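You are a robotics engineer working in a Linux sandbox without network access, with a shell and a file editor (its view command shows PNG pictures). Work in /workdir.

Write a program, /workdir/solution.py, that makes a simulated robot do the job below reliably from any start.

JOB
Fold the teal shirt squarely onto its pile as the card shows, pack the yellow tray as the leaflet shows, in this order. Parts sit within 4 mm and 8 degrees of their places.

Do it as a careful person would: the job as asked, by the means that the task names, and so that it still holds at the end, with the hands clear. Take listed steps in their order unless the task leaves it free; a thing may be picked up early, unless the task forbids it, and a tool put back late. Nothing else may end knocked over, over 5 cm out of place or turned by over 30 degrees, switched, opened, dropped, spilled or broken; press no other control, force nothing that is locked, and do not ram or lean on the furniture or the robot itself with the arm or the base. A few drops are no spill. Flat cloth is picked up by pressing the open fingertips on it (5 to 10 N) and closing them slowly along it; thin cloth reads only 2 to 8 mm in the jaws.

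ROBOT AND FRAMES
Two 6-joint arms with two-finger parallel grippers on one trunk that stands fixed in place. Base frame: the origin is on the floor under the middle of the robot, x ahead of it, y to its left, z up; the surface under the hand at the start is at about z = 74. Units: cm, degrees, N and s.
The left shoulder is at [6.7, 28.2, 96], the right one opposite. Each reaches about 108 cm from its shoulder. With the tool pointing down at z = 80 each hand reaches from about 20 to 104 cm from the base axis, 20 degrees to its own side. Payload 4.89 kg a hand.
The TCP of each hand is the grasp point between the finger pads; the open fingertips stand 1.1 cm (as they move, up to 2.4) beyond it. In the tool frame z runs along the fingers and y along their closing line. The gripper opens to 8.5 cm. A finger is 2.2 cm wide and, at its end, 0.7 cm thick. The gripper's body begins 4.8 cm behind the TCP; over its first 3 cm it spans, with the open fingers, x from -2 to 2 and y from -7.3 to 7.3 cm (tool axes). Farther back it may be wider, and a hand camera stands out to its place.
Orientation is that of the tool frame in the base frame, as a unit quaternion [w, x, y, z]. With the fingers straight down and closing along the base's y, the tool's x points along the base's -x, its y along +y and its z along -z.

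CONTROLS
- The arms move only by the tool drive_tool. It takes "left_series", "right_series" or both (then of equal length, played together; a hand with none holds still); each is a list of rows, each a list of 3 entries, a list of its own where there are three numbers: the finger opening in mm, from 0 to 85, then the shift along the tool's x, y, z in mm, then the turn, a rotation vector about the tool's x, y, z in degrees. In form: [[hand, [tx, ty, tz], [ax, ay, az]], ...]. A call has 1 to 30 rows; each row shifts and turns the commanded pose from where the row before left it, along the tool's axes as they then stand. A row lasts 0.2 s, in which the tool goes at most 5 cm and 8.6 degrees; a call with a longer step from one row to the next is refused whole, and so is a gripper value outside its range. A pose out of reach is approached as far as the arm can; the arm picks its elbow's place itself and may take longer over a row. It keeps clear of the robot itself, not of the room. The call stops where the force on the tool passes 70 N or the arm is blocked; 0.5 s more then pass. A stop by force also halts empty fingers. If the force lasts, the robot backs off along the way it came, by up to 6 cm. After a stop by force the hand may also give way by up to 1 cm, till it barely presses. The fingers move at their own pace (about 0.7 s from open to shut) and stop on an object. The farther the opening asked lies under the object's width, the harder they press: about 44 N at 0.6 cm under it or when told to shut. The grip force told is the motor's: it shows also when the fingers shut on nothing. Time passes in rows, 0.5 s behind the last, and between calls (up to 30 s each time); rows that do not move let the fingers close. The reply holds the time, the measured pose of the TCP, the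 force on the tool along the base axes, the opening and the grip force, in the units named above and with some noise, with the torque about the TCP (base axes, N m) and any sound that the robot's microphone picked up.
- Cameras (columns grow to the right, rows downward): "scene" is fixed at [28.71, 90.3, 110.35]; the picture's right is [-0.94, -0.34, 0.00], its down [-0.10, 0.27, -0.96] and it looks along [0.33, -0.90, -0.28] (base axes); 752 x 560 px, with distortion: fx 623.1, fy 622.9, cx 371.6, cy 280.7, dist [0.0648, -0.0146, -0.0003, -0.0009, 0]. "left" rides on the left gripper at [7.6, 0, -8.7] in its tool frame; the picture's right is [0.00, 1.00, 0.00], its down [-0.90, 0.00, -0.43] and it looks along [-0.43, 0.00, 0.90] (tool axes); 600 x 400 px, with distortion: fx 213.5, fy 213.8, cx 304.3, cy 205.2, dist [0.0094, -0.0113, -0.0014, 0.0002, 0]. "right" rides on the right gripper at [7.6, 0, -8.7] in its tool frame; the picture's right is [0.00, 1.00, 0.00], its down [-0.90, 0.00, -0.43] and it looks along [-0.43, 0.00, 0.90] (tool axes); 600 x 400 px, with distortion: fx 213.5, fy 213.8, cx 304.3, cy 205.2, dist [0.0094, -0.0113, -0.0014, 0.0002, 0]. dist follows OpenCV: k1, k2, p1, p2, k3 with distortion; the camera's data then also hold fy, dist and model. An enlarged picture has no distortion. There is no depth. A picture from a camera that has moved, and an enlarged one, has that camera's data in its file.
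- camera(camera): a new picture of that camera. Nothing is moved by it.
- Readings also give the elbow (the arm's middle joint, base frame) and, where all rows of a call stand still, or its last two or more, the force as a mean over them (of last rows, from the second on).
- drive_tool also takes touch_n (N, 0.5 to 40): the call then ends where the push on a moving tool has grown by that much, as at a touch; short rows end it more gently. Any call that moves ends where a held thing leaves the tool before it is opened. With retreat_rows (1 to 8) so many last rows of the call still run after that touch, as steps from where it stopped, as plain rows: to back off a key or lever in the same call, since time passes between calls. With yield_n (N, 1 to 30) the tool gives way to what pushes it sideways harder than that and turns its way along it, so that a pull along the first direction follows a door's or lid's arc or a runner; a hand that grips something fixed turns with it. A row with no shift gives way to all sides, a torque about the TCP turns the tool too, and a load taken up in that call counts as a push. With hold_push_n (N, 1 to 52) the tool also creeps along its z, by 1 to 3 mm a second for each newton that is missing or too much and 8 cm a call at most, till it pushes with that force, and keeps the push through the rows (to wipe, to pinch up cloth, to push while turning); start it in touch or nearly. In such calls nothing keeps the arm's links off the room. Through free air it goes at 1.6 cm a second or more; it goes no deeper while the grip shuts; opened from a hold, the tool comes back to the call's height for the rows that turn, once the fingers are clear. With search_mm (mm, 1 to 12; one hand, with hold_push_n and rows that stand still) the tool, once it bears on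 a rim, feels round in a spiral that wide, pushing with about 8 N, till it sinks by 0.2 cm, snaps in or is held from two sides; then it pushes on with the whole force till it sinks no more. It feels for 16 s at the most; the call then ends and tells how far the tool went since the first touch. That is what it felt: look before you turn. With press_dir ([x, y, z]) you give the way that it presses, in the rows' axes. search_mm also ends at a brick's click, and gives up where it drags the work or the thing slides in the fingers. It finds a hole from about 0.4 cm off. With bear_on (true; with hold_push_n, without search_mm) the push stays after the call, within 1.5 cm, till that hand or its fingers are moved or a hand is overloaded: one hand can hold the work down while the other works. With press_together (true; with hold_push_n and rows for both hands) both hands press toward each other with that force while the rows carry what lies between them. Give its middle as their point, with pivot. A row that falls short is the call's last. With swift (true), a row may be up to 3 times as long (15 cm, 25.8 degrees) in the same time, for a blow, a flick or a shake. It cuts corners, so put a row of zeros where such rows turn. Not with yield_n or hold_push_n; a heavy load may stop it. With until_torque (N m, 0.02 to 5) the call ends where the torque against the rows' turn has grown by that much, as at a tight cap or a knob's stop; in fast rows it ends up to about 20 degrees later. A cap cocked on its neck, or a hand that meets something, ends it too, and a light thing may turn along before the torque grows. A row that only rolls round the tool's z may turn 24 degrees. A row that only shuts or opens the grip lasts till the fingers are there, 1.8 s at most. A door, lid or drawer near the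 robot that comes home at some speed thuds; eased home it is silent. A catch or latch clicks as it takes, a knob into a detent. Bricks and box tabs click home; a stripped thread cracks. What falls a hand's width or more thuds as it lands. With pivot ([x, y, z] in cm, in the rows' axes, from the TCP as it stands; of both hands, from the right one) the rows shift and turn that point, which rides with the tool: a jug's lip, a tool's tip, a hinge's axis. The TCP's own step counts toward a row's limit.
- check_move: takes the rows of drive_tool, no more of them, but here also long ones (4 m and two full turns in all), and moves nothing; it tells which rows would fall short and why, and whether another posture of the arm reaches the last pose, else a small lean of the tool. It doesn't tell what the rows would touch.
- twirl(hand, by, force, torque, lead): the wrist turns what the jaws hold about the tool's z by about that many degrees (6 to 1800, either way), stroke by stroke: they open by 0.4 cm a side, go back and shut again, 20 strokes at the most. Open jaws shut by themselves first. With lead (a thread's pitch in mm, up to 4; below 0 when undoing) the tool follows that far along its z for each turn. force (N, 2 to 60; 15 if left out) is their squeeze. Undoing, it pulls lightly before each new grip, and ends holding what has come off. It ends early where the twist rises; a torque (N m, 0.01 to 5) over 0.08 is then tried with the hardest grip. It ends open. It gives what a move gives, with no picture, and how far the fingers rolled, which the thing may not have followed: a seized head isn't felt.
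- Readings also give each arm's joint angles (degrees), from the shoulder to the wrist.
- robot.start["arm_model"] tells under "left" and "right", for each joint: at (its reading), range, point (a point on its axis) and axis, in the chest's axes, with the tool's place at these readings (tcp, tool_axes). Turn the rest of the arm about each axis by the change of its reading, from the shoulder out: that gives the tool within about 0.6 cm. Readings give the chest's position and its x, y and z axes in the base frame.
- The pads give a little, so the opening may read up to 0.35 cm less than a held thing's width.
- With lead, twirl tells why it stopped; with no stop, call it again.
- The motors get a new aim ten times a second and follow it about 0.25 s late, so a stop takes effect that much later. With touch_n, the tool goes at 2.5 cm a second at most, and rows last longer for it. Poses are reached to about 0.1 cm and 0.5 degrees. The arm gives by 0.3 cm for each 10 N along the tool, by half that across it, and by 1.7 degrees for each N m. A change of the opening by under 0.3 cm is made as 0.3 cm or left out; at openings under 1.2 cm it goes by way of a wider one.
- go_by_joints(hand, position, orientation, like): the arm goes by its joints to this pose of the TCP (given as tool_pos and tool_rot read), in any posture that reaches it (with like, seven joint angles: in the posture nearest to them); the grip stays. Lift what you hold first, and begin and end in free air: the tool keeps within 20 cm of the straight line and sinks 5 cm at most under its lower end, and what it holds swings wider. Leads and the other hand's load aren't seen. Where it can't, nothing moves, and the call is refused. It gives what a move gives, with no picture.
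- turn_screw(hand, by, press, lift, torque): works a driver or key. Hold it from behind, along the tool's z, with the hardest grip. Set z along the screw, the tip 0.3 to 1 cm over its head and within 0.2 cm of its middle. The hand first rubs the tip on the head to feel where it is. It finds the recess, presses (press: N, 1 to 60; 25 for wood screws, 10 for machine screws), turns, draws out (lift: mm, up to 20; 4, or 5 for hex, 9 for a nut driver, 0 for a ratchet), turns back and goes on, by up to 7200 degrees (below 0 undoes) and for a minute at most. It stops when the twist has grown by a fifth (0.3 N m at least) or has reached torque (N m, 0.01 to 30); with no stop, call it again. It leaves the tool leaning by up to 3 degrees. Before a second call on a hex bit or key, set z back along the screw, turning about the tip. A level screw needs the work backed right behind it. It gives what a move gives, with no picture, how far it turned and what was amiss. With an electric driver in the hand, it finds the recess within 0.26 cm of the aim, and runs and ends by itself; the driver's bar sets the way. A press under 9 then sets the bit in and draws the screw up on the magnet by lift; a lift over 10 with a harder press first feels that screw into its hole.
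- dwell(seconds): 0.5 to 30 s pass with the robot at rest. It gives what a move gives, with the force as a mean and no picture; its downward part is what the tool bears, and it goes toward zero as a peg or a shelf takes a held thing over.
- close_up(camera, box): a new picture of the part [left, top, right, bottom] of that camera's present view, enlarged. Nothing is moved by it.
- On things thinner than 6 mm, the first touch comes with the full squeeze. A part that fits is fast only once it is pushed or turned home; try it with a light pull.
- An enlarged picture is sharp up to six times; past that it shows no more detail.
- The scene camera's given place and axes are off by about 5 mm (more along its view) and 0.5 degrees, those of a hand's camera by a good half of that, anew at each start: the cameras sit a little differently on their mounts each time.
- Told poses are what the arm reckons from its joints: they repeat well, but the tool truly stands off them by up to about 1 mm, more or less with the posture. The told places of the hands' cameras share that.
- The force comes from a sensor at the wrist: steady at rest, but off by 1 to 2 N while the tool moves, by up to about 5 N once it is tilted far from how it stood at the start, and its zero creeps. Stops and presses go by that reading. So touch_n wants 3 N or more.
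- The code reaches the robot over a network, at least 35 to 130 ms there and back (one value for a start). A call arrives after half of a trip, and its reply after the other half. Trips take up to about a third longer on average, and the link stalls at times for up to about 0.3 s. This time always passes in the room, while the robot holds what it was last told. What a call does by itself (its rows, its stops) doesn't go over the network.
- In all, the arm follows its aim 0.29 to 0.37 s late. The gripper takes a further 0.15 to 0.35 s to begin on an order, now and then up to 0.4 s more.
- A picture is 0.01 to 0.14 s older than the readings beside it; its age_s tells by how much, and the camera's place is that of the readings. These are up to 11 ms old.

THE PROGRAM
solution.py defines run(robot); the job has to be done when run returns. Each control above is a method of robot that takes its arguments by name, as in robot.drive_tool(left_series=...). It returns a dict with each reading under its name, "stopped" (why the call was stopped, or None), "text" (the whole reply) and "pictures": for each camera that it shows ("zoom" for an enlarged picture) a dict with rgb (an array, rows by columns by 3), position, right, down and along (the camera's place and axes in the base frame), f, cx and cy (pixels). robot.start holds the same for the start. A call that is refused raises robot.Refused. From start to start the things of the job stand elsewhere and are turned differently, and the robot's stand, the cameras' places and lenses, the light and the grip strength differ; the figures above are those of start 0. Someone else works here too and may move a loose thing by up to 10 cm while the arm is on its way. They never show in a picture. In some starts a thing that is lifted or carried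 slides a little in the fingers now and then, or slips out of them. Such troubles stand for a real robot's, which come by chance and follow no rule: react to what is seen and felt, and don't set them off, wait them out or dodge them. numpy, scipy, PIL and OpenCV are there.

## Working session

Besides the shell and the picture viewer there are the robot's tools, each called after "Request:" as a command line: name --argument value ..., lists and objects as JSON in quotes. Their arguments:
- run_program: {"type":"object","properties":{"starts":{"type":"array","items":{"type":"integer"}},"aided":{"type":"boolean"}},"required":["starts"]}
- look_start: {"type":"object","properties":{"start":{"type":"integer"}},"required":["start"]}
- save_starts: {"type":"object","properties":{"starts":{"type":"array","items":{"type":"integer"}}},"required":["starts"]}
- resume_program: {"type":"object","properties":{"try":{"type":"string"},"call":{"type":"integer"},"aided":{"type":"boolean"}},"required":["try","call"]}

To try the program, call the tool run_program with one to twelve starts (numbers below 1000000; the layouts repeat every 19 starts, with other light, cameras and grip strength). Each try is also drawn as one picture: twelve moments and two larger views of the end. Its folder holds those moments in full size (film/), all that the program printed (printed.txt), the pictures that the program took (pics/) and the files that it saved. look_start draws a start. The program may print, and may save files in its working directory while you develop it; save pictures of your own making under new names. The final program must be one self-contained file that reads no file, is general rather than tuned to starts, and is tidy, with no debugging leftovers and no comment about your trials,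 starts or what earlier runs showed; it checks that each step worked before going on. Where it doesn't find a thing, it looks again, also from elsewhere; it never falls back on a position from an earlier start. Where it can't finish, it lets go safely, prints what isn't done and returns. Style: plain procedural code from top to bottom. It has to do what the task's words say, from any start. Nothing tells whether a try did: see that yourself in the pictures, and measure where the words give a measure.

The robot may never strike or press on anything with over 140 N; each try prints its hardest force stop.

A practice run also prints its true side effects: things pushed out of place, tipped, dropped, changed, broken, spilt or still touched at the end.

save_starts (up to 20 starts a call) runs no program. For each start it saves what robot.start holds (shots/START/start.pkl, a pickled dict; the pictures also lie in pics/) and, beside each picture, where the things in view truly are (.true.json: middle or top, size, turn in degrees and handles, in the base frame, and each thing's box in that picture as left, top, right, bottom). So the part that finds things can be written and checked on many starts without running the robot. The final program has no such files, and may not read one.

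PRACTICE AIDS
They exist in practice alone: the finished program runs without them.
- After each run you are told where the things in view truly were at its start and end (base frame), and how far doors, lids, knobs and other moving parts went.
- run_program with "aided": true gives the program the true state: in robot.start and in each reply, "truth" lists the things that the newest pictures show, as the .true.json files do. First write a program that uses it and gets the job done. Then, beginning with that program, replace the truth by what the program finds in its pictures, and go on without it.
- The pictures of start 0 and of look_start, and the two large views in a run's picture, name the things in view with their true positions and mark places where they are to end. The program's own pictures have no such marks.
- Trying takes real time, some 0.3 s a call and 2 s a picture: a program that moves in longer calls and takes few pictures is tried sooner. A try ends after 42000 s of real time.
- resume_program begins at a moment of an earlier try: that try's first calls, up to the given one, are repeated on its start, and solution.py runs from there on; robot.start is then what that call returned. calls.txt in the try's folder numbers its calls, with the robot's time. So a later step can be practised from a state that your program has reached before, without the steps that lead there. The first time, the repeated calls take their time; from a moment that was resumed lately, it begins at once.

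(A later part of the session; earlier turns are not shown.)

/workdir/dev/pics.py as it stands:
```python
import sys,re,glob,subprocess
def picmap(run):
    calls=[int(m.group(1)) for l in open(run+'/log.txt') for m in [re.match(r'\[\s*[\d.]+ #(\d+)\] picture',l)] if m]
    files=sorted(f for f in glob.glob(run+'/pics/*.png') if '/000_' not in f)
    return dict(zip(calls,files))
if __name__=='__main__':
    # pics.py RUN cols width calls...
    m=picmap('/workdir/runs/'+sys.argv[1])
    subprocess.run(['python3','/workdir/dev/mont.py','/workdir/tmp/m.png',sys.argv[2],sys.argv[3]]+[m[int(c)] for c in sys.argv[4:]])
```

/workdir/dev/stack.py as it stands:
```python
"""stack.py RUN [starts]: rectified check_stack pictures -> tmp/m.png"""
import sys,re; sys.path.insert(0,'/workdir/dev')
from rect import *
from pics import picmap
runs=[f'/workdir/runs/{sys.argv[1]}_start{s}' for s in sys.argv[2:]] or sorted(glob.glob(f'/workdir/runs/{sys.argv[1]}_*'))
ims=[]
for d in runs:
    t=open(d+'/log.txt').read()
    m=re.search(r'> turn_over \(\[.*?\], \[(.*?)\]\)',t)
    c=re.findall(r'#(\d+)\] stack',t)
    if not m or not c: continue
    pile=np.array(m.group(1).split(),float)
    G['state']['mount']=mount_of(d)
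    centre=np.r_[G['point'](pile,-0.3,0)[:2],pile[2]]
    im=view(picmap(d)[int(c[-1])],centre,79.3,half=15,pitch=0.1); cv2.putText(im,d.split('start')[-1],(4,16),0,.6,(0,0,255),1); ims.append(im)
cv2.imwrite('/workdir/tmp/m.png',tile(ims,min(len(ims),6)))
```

```bash
cd /workdir; python3 dev/lg.py 037 | cut -c1-110; python3 dev/stack.py 037
```

```text
== 037_start266
#117] stack [0.6 0.1 0.7 0.9 0.6 0.5 0.8 0.3] -1.20 0.13
#127] stack [0.6 0.1 0.6 0.7 0.5 0.3 1.  0.4] -1.10 0.12
#132] back [-0.5   0.    3.26] 0.78
#161] short 1.05
#163] follow whistle box 0.70 0.71
#164] NOTE stopped in row 14 (left hand): the held thing left the tool; the commanded pose is now the []
#164] trouble the whistle box slipped out of the fingers
#178] short 0.37
#182] short 0.29
#214] short 0.38
#216] follow lace packet -0.55 0.75
#218] follow lace packet -0.55 0.71
#232] follow lace packet 0.45 0.98
#235] short 0.35
#257] short 0.38
#259] follow swim cap box -0.30 0.69
#261] follow swim cap box -0.30 0.68
#278] short 0.39
#280] follow swim cap box -0.15 0.64
#282] follow swim cap box -0.20 0.61
#296] follow swim cap box 0.25 0.97
== 037_start268
#100] stack [1.2 0.8 0.2 0.5 0.6 0.7 0.9 0.4] -0.40 0.12
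#112] stack [1.1 0.5 0.2 0.5 0.6 0.7 0.9 0.5] -0.30 0.12
== 037_start269
#100] stack [ 0.5 -0.3 -0.2  0.3  0.3  0.2  0.9  0.5] -1.20 0.12
#158] follow lace packet 0.25 0.99
== 037_start270
#115] stack [0.7 0.2 0.6 0.7 0.2 0.8 0.8 0.2] -1.10 0.09
#123] stack [0.6 0.2 0.5 0.4 0.1 0.5 0.6 0.3] -1.00 0.09
#128] back [-1.    0.5  -0.01] 0.79
== 037_start274
#102] stack [ 1.   0.4  0.3  0.7  0.7  1.1  1.3 -0.8] -1.70 0.11
#116] stack [ 0.7  0.3  0.3  0.5  0.5  0.8  1.1 -0.7] -1.70 0.11
#120] stack [ 0.7  0.3  0.3  0.5  0.5  0.7  0.7 -0.6] -1.60 0.11
== 037_start275
#96] stack [-0.2 -0.6  0.1  1.   1.   0.4  0.6 -0.3] -1.30 0.11
#104] stack [-0.1 -0.6  0.   0.7  0.7  0.4  0.7 -0.1] -1.20 0.11
#125] hover [-3.   -3.   89.98] 0.26
#125] trouble the whistle box has been moved
== 037_start276
#101] stack [0.9 0.7 1.2 1.2 1.  0.5 0.5 0.1] -1.50 0.10
#117] stack [0.6 0.6 1.  0.9 0.7 0.5 0.4 0.1] -1.50 0.10
#123] stack [0.6 0.6 0.8 0.7 0.7 0.5 0.5 0.3] -1.40 0.10
#128] back [-1.    1.    4.72] 0.81
#181] hover [-0.9  -0.3  -0.35] 0.70
#183] grip 33.30 0.10
#184] grip 33.30 0.10
#184] trouble the lace packet was not gripped
== 037_start277
#112] stack [ 0.8  0.  -0.2  0.5  0.5 -0.3  0.6  0.3] -1.00 0.11
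#125] follow whistle box 0.20 0.99
#241] NOTE stopped in row 5 (left hand): the held thing left the tool; the commanded pose is now the  []
#241] trouble the left hand did not arrive (stopped in row 5 (left hand): the held thing left the tool; the co
#252] follow sock roll 0.60 0.74
== 037_start278
#96] stack [ 0.2 -0.6  0.7  0.8  0.6  0.5  0.8  0.7] -2.50 0.13
#102] stack [ 0.3 -0.6  0.7  0.7  0.6  0.4  0.8  0.8] -2.70 0.13
#217] short 0.20
== 037_start282
#103] stack [0.7 0.1 0.  0.4 0.4 0.5 1.1 0.4] -0.90 0.13
#107] stack [0.6 0.1 0.  0.4 0.5 0.3 0.7 0.4] -0.90 0.13
#112] back [-1.    0.    1.21] 0.79
== 037_start283
#105] stack [0.9 0.8 0.4 0.7 0.4 0.8 1.1 0.3] -1.10 0.11
#119] stack [0.5 0.4 0.5 0.6 0.4 0.7 1.2 0.4] -1.20 0.11
#123] stack [0.5 0.4 0.5 0.6 0.4 0.7 1.2 0.4] -1.20 0.11
#128] back [-1.    0.    1.19] 0.77
== 037_start284
#107] stack [0.6 0.  1.  1.1 0.8 0.  0.5 0.1] -1.30 0.11
#117] stack [ 0.6  0.   0.7  0.7  0.5 -0.1  0.4  0.1] -1.30 0.11
#120] NOTE stopped in row 3 (right hand): the held thing left the tool; the commanded pose is now the []
#123] back [-1.5   0.5   2.67] 0.78
#152] short 0.86
#154] follow whistle box -0.10 0.96
#156] short 0.27
```

View /workdir/tmp/m.png

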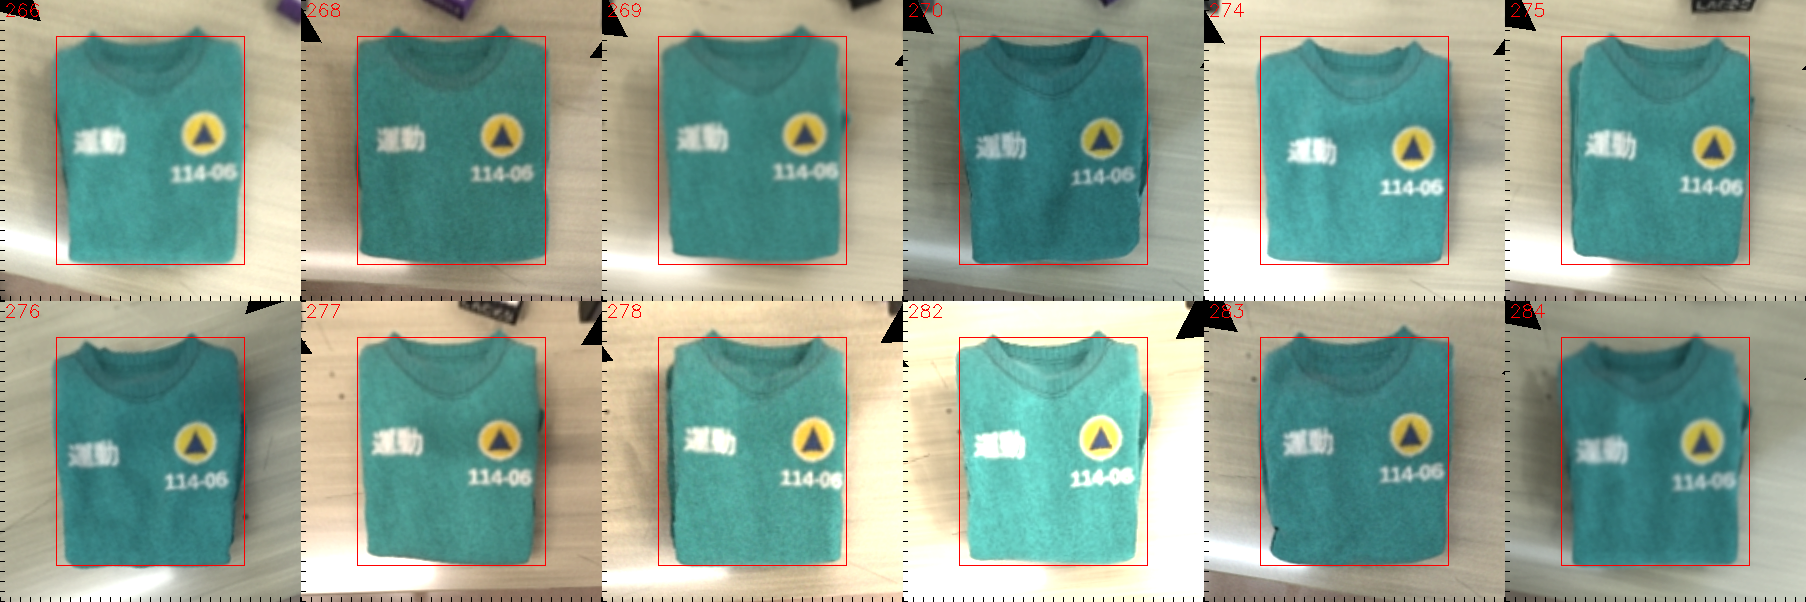

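```bash
cd /workdir; grep -v "picture" runs/037_start266/log.txt | sed -n '/things/p; /#13[3-9]\]/,/#300\]/p' | grep -v "grip \|> set_aside\|< set_aside\|hover\|inspect\|stopped in row [0-9]* (left hand): the force" | cut -c1-175; tail -1 runs/037_start266/log.txt; grep things runs/037_start284/log.txt | cut -c1-130;  tail -1 runs/037_start284/log.txt; tail -1 runs/029_start247/log.txt
```

```text
[  52.6 #39] things {shirt: [ 62.34 -15.06   0.12], pile: [ 51.85 -58.62  11.7 ], tray: [ 47.62  21.14 268.78], whistle box: [ 73.94 -67.76 -20.  ], lace packet: [ 82.04 -56.6
[ 323.9 #138] < locate ([ 74.13 -67.83 -21.14], flat) open 85.1 84.7 cpu 0.1
[ 335.9 #145] follow whistle box 0.00 0.99
[ 339.6 #147] NOTE stopped in row 9 (right hand): the force on the tool changed by as much as was asked; the  []
[ 348.3 #151] < locate ([ 74.4    2.99 -21.43], flat) open 85.1 85.1 cpu 0.2
[ 358.8 #158] follow whistle box 0.00 0.99
[ 363.1 #161] short 1.05
[ 364.1 #163] follow whistle box 0.70 0.71
[ 364.1 #163] < insert False open 33.4 85.1 cpu 0.1
[ 367.9 #164] NOTE stopped in row 14 (left hand): the held thing left the tool; the commanded pose is now the []
[ 367.9 #164] trouble the whistle box slipped out of the fingers
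[ 373.3 #169] < locate ([58.92  7.39  2.49], flat) open 85.1 85.1 cpu 0.8
[ 383.1 #175] follow whistle box 0.00 0.97
[ 388.2 #178] short 0.37
[ 389.2 #180] follow whistle box 0.05 0.71
[ 392.7 #182] short 0.29
[ 394.9 #183] < insert True open 40.3 85.1 cpu 0.1
[ 399.4 #185] proud whistle box -0.08
[ 403.6 #188] sits whistle box [-0. -0.] 0.00 0.65
[ 408.4 #191] < locate ([ 82.5  -56.68  41.  ], flat) open 85.1 85.1 cpu 0.2
[ 420.1 #198] follow lace packet 0.00 1.00
[ 423.6 #200] NOTE stopped in row 9 (right hand): the force on the tool changed by as much as was asked; the  []
[ 432.9 #204] < locate ([78.37  2.93 40.73], flat) open 85.1 85.1 cpu 0.1
[ 442.9 #211] follow lace packet 0.00 0.98
[ 448.0 #214] short 0.38
[ 449.0 #216] follow lace packet -0.55 0.75
[ 449.0 #216] < insert False open 35.7 85.1 cpu 0.1
[ 451.6 #218] follow lace packet -0.55 0.71
[ 461.8 #225] < locate ([52.39 36.77 40.72], flat) open 85.1 85.1 cpu 0.2
[ 471.3 #232] follow lace packet 0.45 0.98
[ 476.4 #235] short 0.35
[ 477.4 #237] follow lace packet -0.05 0.73
[ 480.9 #239] short 0.10
[ 483.1 #240] < insert True open 42.6 85.1 cpu 0.1
[ 487.6 #242] proud lace packet -0.06
[ 491.8 #245] sits lace packet [-0.3 -0. ] 0.00 0.57
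[ 494.0 #247] < locate ([64.11 42.21 37.47], flat) open 85.1 85.1 cpu 0.2
[ 504.2 #254] follow swim cap box 0.00 0.97
[ 509.3 #257] short 0.38
[ 510.3 #259] follow swim cap box -0.30 0.69
[ 510.3 #259] < insert False open 47.5 85.1 cpu 0.1
[ 513.0 #261] follow swim cap box -0.30 0.68
[ 523.3 #268] < locate ([48.36  2.82 37.45], flat) open 85.1 85.1 cpu 0.2
[ 533.1 #275] follow swim cap box 0.00 0.98
[ 538.1 #278] short 0.39
[ 539.1 #280] follow swim cap box -0.15 0.64
[ 539.1 #280] < insert False open 47.5 85.1 cpu 0.1
[ 542.1 #282] follow swim cap box -0.20 0.61
[ 552.6 #289] < locate ([48.37  2.88 37.36], flat) open 84.7 85.1 cpu 0.2
[ 562.2 #296] follow swim cap box 0.25 0.97
[ 567.7 #299] short 0.06
[ 570.4 #300] < insert True open 54.3 85.1 cpu 0.1
[ 667.7 #362] mount {'left': array([-0.09,  0.01, -1.2 , -0.31,  0.09, -0.03]), 'right': array([-0.07,  0.31,  0.44,  0.25,  0.08, -0.06])}
[  51.8 #37] things {shirt: [ 72.4  -15.06  -0.1 ], pile: [ 63.33 -53.76   9.17], tray: [62.45 36.66  9.27], whistle box: [ 93.6  
[ 545.4 #269] mount {'left': array([ 0.39,  0.16,  0.01, -0.27, -0.06,  0.08]), 'right': array([-0.03, -0.04,  0.19,  0.23, -0.27, -0.04])}
[ 496.2 #275] mount {'left': array([ 0.01,  0.01,  0.07,  0.06,  0.11, -0.23]), 'right': array([-0.3 ,  0.17, -0.25, -0.1 , -0.06, -0.47])}
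```

```bash
cd /workdir/dev; wc -l s1_core.py s2_shirt.py s3_tray.py s4_run.py; cat mk.sh; cat s1_core.py
```

```text
  380 s1_core.py
  416 s2_shirt.py
  488 s3_tray.py
   34 s4_run.py
 1318 total
#!/bin/bash
# mk.sh files... : build a debugging solution.py
cd /workdir/dev
cat "$@" > ../solution.py
cat >> ../solution.py <<'EOT'

WRAP_RESULT = ['find_shirt','find_pile','pinch','check_sides','side_edge','measure_packet','locate','pick','insert']
WRAP_ARGS = ['fold_side','fold_hem','slide_pile','take_packet','turn_over','set_aside','roll_over','survey','find_tray']
EOT
cat dbg.py >> ../solution.py
python3 -c "import ast;ast.parse(open('/workdir/solution.py').read())"
"""Fold the teal shirt onto its pile, then pack the yellow tray.

Lengths are in cm, angles in degrees and grip openings in mm. A place on the
table is (x, y, heading); a waypoint of a hand is (position, axes, opening).
"""
import re
from itertools import product

import cv2
import numpy as np
from scipy.optimize import least_squares
from scipy.spatial.transform import Rotation

TABLE = 74.0
TABLE_COLOUR = (150, 140, 115)
HANDS = ('left', 'right')
SIDE = {'left': 1, 'right': -1}
UP = np.array([0.0, 0.0, 1.0])
OPEN = 85.0
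ARM_SPAN = 80.6

state = {}


# ---------------------------------------------------------------- geometry

def turn(axis, degrees):
    axis = np.asarray(axis, float)
    return Rotation.from_rotvec(axis / np.linalg.norm(axis) * np.radians(degrees)).as_matrix()


def upright(yaw=0.0, lean=0.0, toward=0.0):
    """Axes of a tool that points down, rolled by yaw and leaning toward a bearing."""
    bearing = np.radians(toward)
    return turn([np.sin(bearing), -np.cos(bearing), 0], lean) @ turn(UP, yaw) @ np.diag([-1.0, 1.0, -1.0])


def point(place, u, v, z=TABLE):
    """The point u ahead of a place and v to its left, at height z."""
    return np.array([place[0], place[1], z]) + turn(UP, place[2]) @ [u, v, 0.0]


def wrap(angle, period=360.0):
    return (angle + period / 2) % period - period / 2


def finger_length(opening):
    """How far the fingertips stand beyond the TCP."""
    return 5.715 * np.sqrt(1 - (opening / 114.3 - 0.093) ** 2) - 3.24


def tip_at(position, axes, opening=0.0):
    return np.asarray(position, float) - axes[:, 2] * finger_length(opening), axes, opening


def reaches(hand, position, axes, opening=None):
    """Whether upper arm and forearm are long enough for this pose."""
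    wrist = position - axes[:, 2] * 24.2 - [6.0, 42.0 * SIDE[hand], 96.0]
    bearing = np.arctan2(wrist[1], wrist[0]) + SIDE[hand] * np.arcsin(min(1.0, 13.4 / np.hypot(*wrist[:2])))
    ahead = np.array([np.cos(bearing), np.sin(bearing), 0.0])
    link = np.cross(axes[:, 2], np.cross(UP, ahead))
    forearm_end = wrist - 10.0 * link / np.linalg.norm(link)
    return np.hypot(forearm_end @ ahead, forearm_end[2]) < ARM_SPAN


# ------------------------------------------------------------------ motion

def call(control, **arguments):
    reply = getattr(state['robot'], control)(**arguments)
    state['now'].update(reply)
    return reply


def pose(hand):
    w, x, y, z = state['now'][hand + '_tool_rot']
    return np.array(state['now'][hand + '_tool_pos'], float), Rotation.from_quat([x, y, z, w]).as_matrix()


def opening_of(hand):
    return 10.0 * state['now'][hand + '_opening']


def grips(hand):
    return state['now'][hand + '_finger_force'] > 1.5


def subdivided(paths, step):
    """The paths from where the hands are, in step with each other and with a waypoint for each row."""
    fine = {hand: [pose(hand) + (state['grip'][hand],)] for hand in paths}
    for index in range(max(map(len, paths.values()))):
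        legs = {}
        for hand, path in paths.items():
            start, goal = fine[hand][-1], path[min(index, len(path) - 1)]
            legs[hand] = (start, goal[0] - start[0], Rotation.from_matrix(start[1].T @ goal[1]).as_rotvec(), goal[2] - start[2])
        count = int(np.ceil(max(max(1.0, np.linalg.norm(shift) / step, np.degrees(np.linalg.norm(twist)) / 8.5)
                                for _, shift, twist, _ in legs.values())))
        for hand, ((position, axes, opening), shift, twist, wider) in legs.items():
            fine[hand] += [(position + shift * share, axes @ Rotation.from_rotvec(twist * share).as_matrix(), opening + wider * share)
                           for share in np.linspace(0, 1, count + 1)[1:]]
    return fine


def rows_along(path):
    return [[float(np.clip(opening, 0.0, OPEN)), (10 * (goal - position) @ axes).tolist(),
             Rotation.from_matrix(axes.T @ goal_axes).as_rotvec(degrees=True).tolist()]
            for (position, axes, _), (goal, goal_axes, opening) in zip(path, path[1:])]


def drive(paths, step=4.8, empty=False, **options):
    """Play the paths; returns the last reply, however it ended.

    The robot takes a thing that the fingers only press on for held, and stops when they part; an empty hand goes on.
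    """
    paths = subdivided(paths, step)
    for first in range(0, max(map(len, paths.values())) - 1, 30):
        rows = {hand: rows_along(path[first:first + 31]) for hand, path in paths.items()}
        reply = call('drive_tool', **{hand + '_series': series for hand, series in rows.items()}, **options)
        state['grip'].update({hand: series[-1][0] for hand, series in rows.items()})
        parted = re.search(r'row (\d+).*left the tool', reply['stopped'] or '')
        if parted and empty:
            rest = {hand: path[first + int(parted.group(1)):] or path[-1:] for hand, path in paths.items()}
            return drive(rest, step, empty, **options)
        if reply['stopped'] or 'out of reach' in reply['text']:
            break
    return reply


def move(paths, step=4.8, empty=False, **options):
    """Play the paths, which have to end where they were meant to."""
    reply = drive(paths, step, empty, **options)
    for hand, path in paths.items():
        position, axes = pose(hand)
        off = np.linalg.norm(position - path[-1][0])
        twist = np.degrees(Rotation.from_matrix(axes.T @ path[-1][1]).magnitude())
        if off > (2.5 if options else 1.2) or twist > 6:
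            raise RuntimeError(f'the {hand} hand did not arrive ({reply["stopped"] or "out of reach"})')


def rest_pose(hand):
    return np.array([48.0, 34.0 * SIDE[hand], 100.0]), upright(), OPEN


def within_reach(hand, position, axes, opening):
    """The waypoint, drawn toward the hand's shoulder as far as the arm needs."""
    for _ in range(40):
        if reaches(hand, position, axes):
            break
        position = position + 0.01 * (np.array([6.0, 42.0 * SIDE[hand], position[2]]) - position)
    return position, axes, opening


def withdraw(*hands):
    """Raise the empty hands and take them to their own sides."""
    paths = {}
    for hand in hands:
        position, axes = pose(hand)
        raised = np.array([position[0], position[1], max(position[2], 89.0)])
        paths[hand] = [within_reach(hand, raised, axes, state['grip'][hand]), rest_pose(hand)]
    move(paths, empty=True)


def make_way_for(hand):
    other = HANDS[hand == 'left']
    if np.linalg.norm(pose(other)[0] - rest_pose(other)[0]) > 2.0:
        withdraw(other)


def descend(paths, force, step=0.5):
    """Play the paths slowly till a hand touches something; returns how far the highest stayed over its goal."""
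    drive(paths, step, touch_n=force)
    return max(pose(hand)[0][2] - path[-1][0][2] for hand, path in paths.items())


# ------------------------------------------------------------------ vision

def photograph(hand):
    """A picture by a hand's camera, with the tool's pose and the opening beside it."""
    picture = call('camera', camera=hand)['pictures'][hand]
    return dict(picture, hand=hand, tool=pose(hand), opening=opening_of(hand), rgb=picture['rgb'].astype(np.float32))


def camera_of(picture, mount=None):
    """Place and axes of a picture's camera, corrected for the error of its mount."""
    if mount is None:
        mount = state['mount'][picture['hand']]
    axes = np.column_stack([picture['right'], picture['down'], picture['along']])
    return picture['position'] + axes @ mount[:3], axes @ Rotation.from_rotvec(mount[3:], degrees=True).as_matrix()


def behind_fingers(picture, points):
    position, axes = picture['tool']
    eye = (picture['position'] - position) @ axes
    rays = (points - position) @ axes - eye
    hidden = np.zeros(points.shape[:-1], bool)
    for face in (1.5, -1.5):
        share = (face - eye[0]) / np.minimum(rays[..., 0], -1e-6)
        y, z = eye[1] + share * rays[..., 1], eye[2] + share * rays[..., 2]
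        finger = (np.abs(y) > picture['opening'] / 20 - 0.2) & (z < finger_length(picture['opening']) + 0.3)
        hidden |= (share < 1) & (np.abs(y) < 8.0) & (finger | (z < -3.0))
    return hidden


def sample(picture, points):
    """The colours that a picture shows at these points (a 2-D array of them); nan where it can't see them."""
    image = picture['rgb']
    position, axes = camera_of(picture)
    local = (points - position) @ axes
    depth = np.maximum(local[..., 2], 1e-3)
    x, y = np.clip(local[..., 0] / depth, -3, 3), np.clip(local[..., 1] / depth, -3, 3)
    k1, k2, p1, p2, k3 = picture['dist']
    r2 = x * x + y * y
    gain = 1 + k1 * r2 + k2 * r2 ** 2 + k3 * r2 ** 3
    column = picture['f'] * (x * gain + 2 * p1 * x * y + p2 * (r2 + 2 * x * x)) + picture['cx']
    row = picture['fy'] * (y * gain + p1 * (r2 + 2 * y * y) + 2 * p2 * x * y) + picture['cy']
    values = cv2.remap(image, column.astype(np.float32), row.astype(np.float32), cv2.INTER_LINEAR)
    outside = (r2 > 3.2) | (column < 2) | (row < 2) | (column > image.shape[1] - 3) | (row > image.shape[0] - 3)
    values[outside | behind_fingers(picture, points)] = np.nan
    return values


def grid(place, half_u, half_v, z, pitch):
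    """A level grid of points round a place: rows run along its heading."""
    u, v = np.meshgrid(np.arange(-half_u, half_u + 1e-6, pitch), np.arange(-half_v, half_v + 1e-6, pitch), indexing='ij')
    return np.stack([u, v, np.zeros_like(u)], -1) @ turn(UP, place[2]).T + [place[0], place[1], z]


def mirrored(half):
    """A whole outline, anticlockwise, from its left half listed from the front."""
    return np.array(list(half) + [(u, -v) for u, v in half[::-1] if v], float)


def rectangle(length, width):
    return mirrored([(length / 2, width / 2), (-length / 2, width / 2)])


def circle(diameter):
    angles = np.arange(16) * np.pi / 8
    return np.column_stack([np.cos(angles), np.sin(angles)]) * diameter / 2 / np.cos(np.pi / 16)


def outline_at(corners, place):
    return corners @ turn(UP, place[2])[:2, :2].T + [place[0], place[1]]


def along_outline(corners, pitch=0.7, margin=0.6):
    """Points on an outline, away from its corners, and the outward normals there."""
    points, normals = [], []
    for start, end in zip(corners, np.roll(corners, -1, 0)):
        length = np.linalg.norm(end - start)
        way = (end - start) / length
        count = max(1, int((length - 2 * margin) / pitch))
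        for index in range(count):
            points.append(start + way * (length / 2 + (index - (count - 1) / 2) * pitch))
            normals.append((way[1], -way[0]))
    return np.array(points), np.array(normals)


def tones(rgb):
    """Brightness and two hues, on a scale on which exposure and colour cast only add a constant."""
    return np.log(np.asarray(rgb, np.float32) + 12) @ np.float32([[0.12, 1.0, 0.5], [0.12, -1.0, 0.5], [0.12, 0.0, -1.0]])


def search(picture, layers, z, centre, halves, headings, pitch, ignored=()):
    """Where round a centre the picture best matches a thing painted in layers (outline, colour), and how well (up to 1).

    Whatever has one of the ignored colours counts as bare table.
    """
    radius = int(np.linalg.norm(layers[0][0], axis=1).max() / pitch) + 5
    points = grid((centre[0], centre[1], 0.0), halves[0] + radius * pitch, halves[1] + radius * pitch, z, pitch)
    scene = tones(sample(picture, points))
    whole = tones(picture['rgb'][::4, ::4])
    bare = np.linalg.norm((scene - np.median(whole, (0, 1)))[..., 1:], axis=-1) < 0.3
    if not bare.any():
        return np.array([centre[0], centre[1], 0.0]), 0.0
    scene = np.nan_to_num(scene - np.median(scene[bare], 0))
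    palette = tones([colour for _, colour in layers] + [TABLE_COLOUR, *ignored]) - tones(TABLE_COLOUR)
    scene[np.linalg.norm(scene[:, :, None] - palette, axis=-1).argmin(-1) > len(layers)] = 0.0
    allowed = np.pad(np.ones(np.subtract(points.shape[:2], 2 * radius), bool), radius)
    best = (np.array([centre[0], centre[1], 0.0]), 0.0)
    for heading in headings:
        painting = np.full((6 * radius + 3, 6 * radius + 3, 3), TABLE_COLOUR, np.uint8)
        for corners, colour in layers:
            polygon = 3 * (outline_at(corners, (0.0, 0.0, heading))[:, ::-1] / pitch + radius) + 1
            cv2.fillPoly(painting, [np.round(polygon * 16).astype(np.int32)], colour, shift=4)
        painting = cv2.resize(painting, None, fx=1 / 3, fy=1 / 3, interpolation=cv2.INTER_AREA)
        window = cv2.dilate((painting != TABLE_COLOUR).any(-1).astype(np.float32), np.ones((3, 3)), iterations=3)
        window /= window.sum()
        model = cv2.GaussianBlur(tones(painting), (0, 0), 0.7)
        model -= (model * window[..., None]).sum((0, 1))
        spread = cv2.filter2D((scene ** 2).sum(-1), -1, window) - (cv2.filter2D(scene, -1, window) ** 2).sum(-1)
        shared = sum(cv2.filter2D(scene[..., k], -1, model[..., k] * window) for k in range(3))
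        match = allowed * 2 * shared / (spread + ((model ** 2).sum(-1) * window).sum())
        peak = np.unravel_index(match.argmax(), match.shape)
        if match[peak] > best[1]:
            best = (np.array([*points[peak][:2], heading]), float(match[peak]))
    return best


def edge_offsets(picture, tint, points, normals, reach):
    """How far out along each normal a tint (weights of red, green and blue) falls most steeply; nan where it doesn't."""
    steps = np.linspace(-reach, reach, 41)
    profiles = sample(picture, points[:, None] + normals[:, None] * steps[:, None]) @ tint
    seen = np.isfinite(profiles).all(1)
    fall = np.maximum(-np.gradient(cv2.GaussianBlur(np.nan_to_num(profiles), (0, 1), 1.5), axis=1), 0)
    peak = fall.argmax(1)
    fall *= np.abs(np.arange(41) - peak[:, None]) < 10
    weights = np.maximum(fall - 0.4 * fall.max(1, keepdims=True), 0)
    offsets = weights @ steps / np.maximum(weights.sum(1), 1e-9)
    return np.where(seen & (fall.sum(1) > 15) & (peak > 2) & (peak < 38), offsets, np.nan)


def placed(outline, place):
    """An outline's points and normals in the base frame."""
    plane = turn(UP, place[2])[:, :2].T
    return outline[0] @ plane + [place[0], place[1], 0.0], outline[1] @ plane


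def fit(pictures, tint, outline, heights, place, reaches_out, calibrate=False):
    """Fit an upright prism's outline to the edges of a tint; returns its place and the share of it that fits.

    With calibrate, the error of the camera's mount is fitted too, which takes views from several sides.
    """
    hand = pictures[0]['hand']
    share = 0.0
    for reach in reaches_out:
        points, normals = placed(outline, place)
        sightings = []
        for picture in pictures:
            eye, axes = camera_of(picture)
            levels = np.where(((eye - points) * normals).sum(1) > 0, heights[0], heights[1])
            lifted = points + levels[:, None] * UP
            offsets = edge_offsets(picture, tint, lifted, normals, reach)
            found = np.flatnonzero(np.isfinite(offsets))
            sightings.append((picture, found, levels[found], (lifted + offsets[:, None] * normals - eye)[found] @ axes))
        if sum(len(found) for _, found, _, _ in sightings) < 10:
            return place, 0.0

        def misses(values):
            points, normals = placed(outline, values[:3])
            mount = values[4:] if calibrate else None
            parts = []
            for picture, found, levels, rays in sightings:
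                eye, axes = camera_of(picture, mount)
                rays = rays @ axes.T
                hits = eye + rays * ((levels - eye[2]) / rays[:, 2])[:, None]
                parts.append(((hits - points[found]) * normals[found]).sum(1) - values[3])
            return np.concatenate(parts + [0.01 * (values[:3] - place), 0.4 * values[3:]])

        result = least_squares(misses, np.r_[place, 0.0, state['mount'][hand] if calibrate else []],
                               loss='cauchy', f_scale=reach / 8)
        place = result.x[:3]
        fitting = np.concatenate([found for _, found, _, _ in sightings])[np.abs(result.fun[:-len(result.x)]) < reach / 2.5]
        share = len(set(fitting)) / len(points)
        if calibrate and share > 0.4:
            state['mount'][hand] = np.clip(result.x[4:], -1.2, 1.2)
    return place, share


def view_pose(hand, target, height, yaw=0.0, ahead=15.0):
    """A pose that shows a spot so many degrees ahead of the tool's z, leaning toward it where it lies far off."""
    bearing = np.degrees(np.arctan2(target[1] - 42.0 * SIDE[hand], target[0] - 6.0))
    for lean in range(0, 60, 3):
        axes = upright(yaw, lean, bearing)
        sight = axes @ turn([0, -1, 0], ahead)[:, 2]
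        position = np.array([target[0], target[1], TABLE]) - sight * height - axes @ [7.6, 0.0, -8.7]
        if reaches(hand, position, axes):
            break
    return position, axes, OPEN


def look(hand, target, height, yaw=0.0, ahead=15.0):
    make_way_for(hand)
    move({hand: [view_pose(hand, target, height, yaw, ahead)]})
    return photograph(hand)


def look_round(hand, target, height):
    """Pictures of a spot from several sides and heights."""
    return [look(hand, point((target[0], target[1], yaw), 0.0, aside), height * factor, yaw)
            for yaw, aside, factor in ((80, 4.0, 0.8), (0, 9.0, 1.2), (0, -9.0, 1.2), (-80, -4.0, 0.8))]
```

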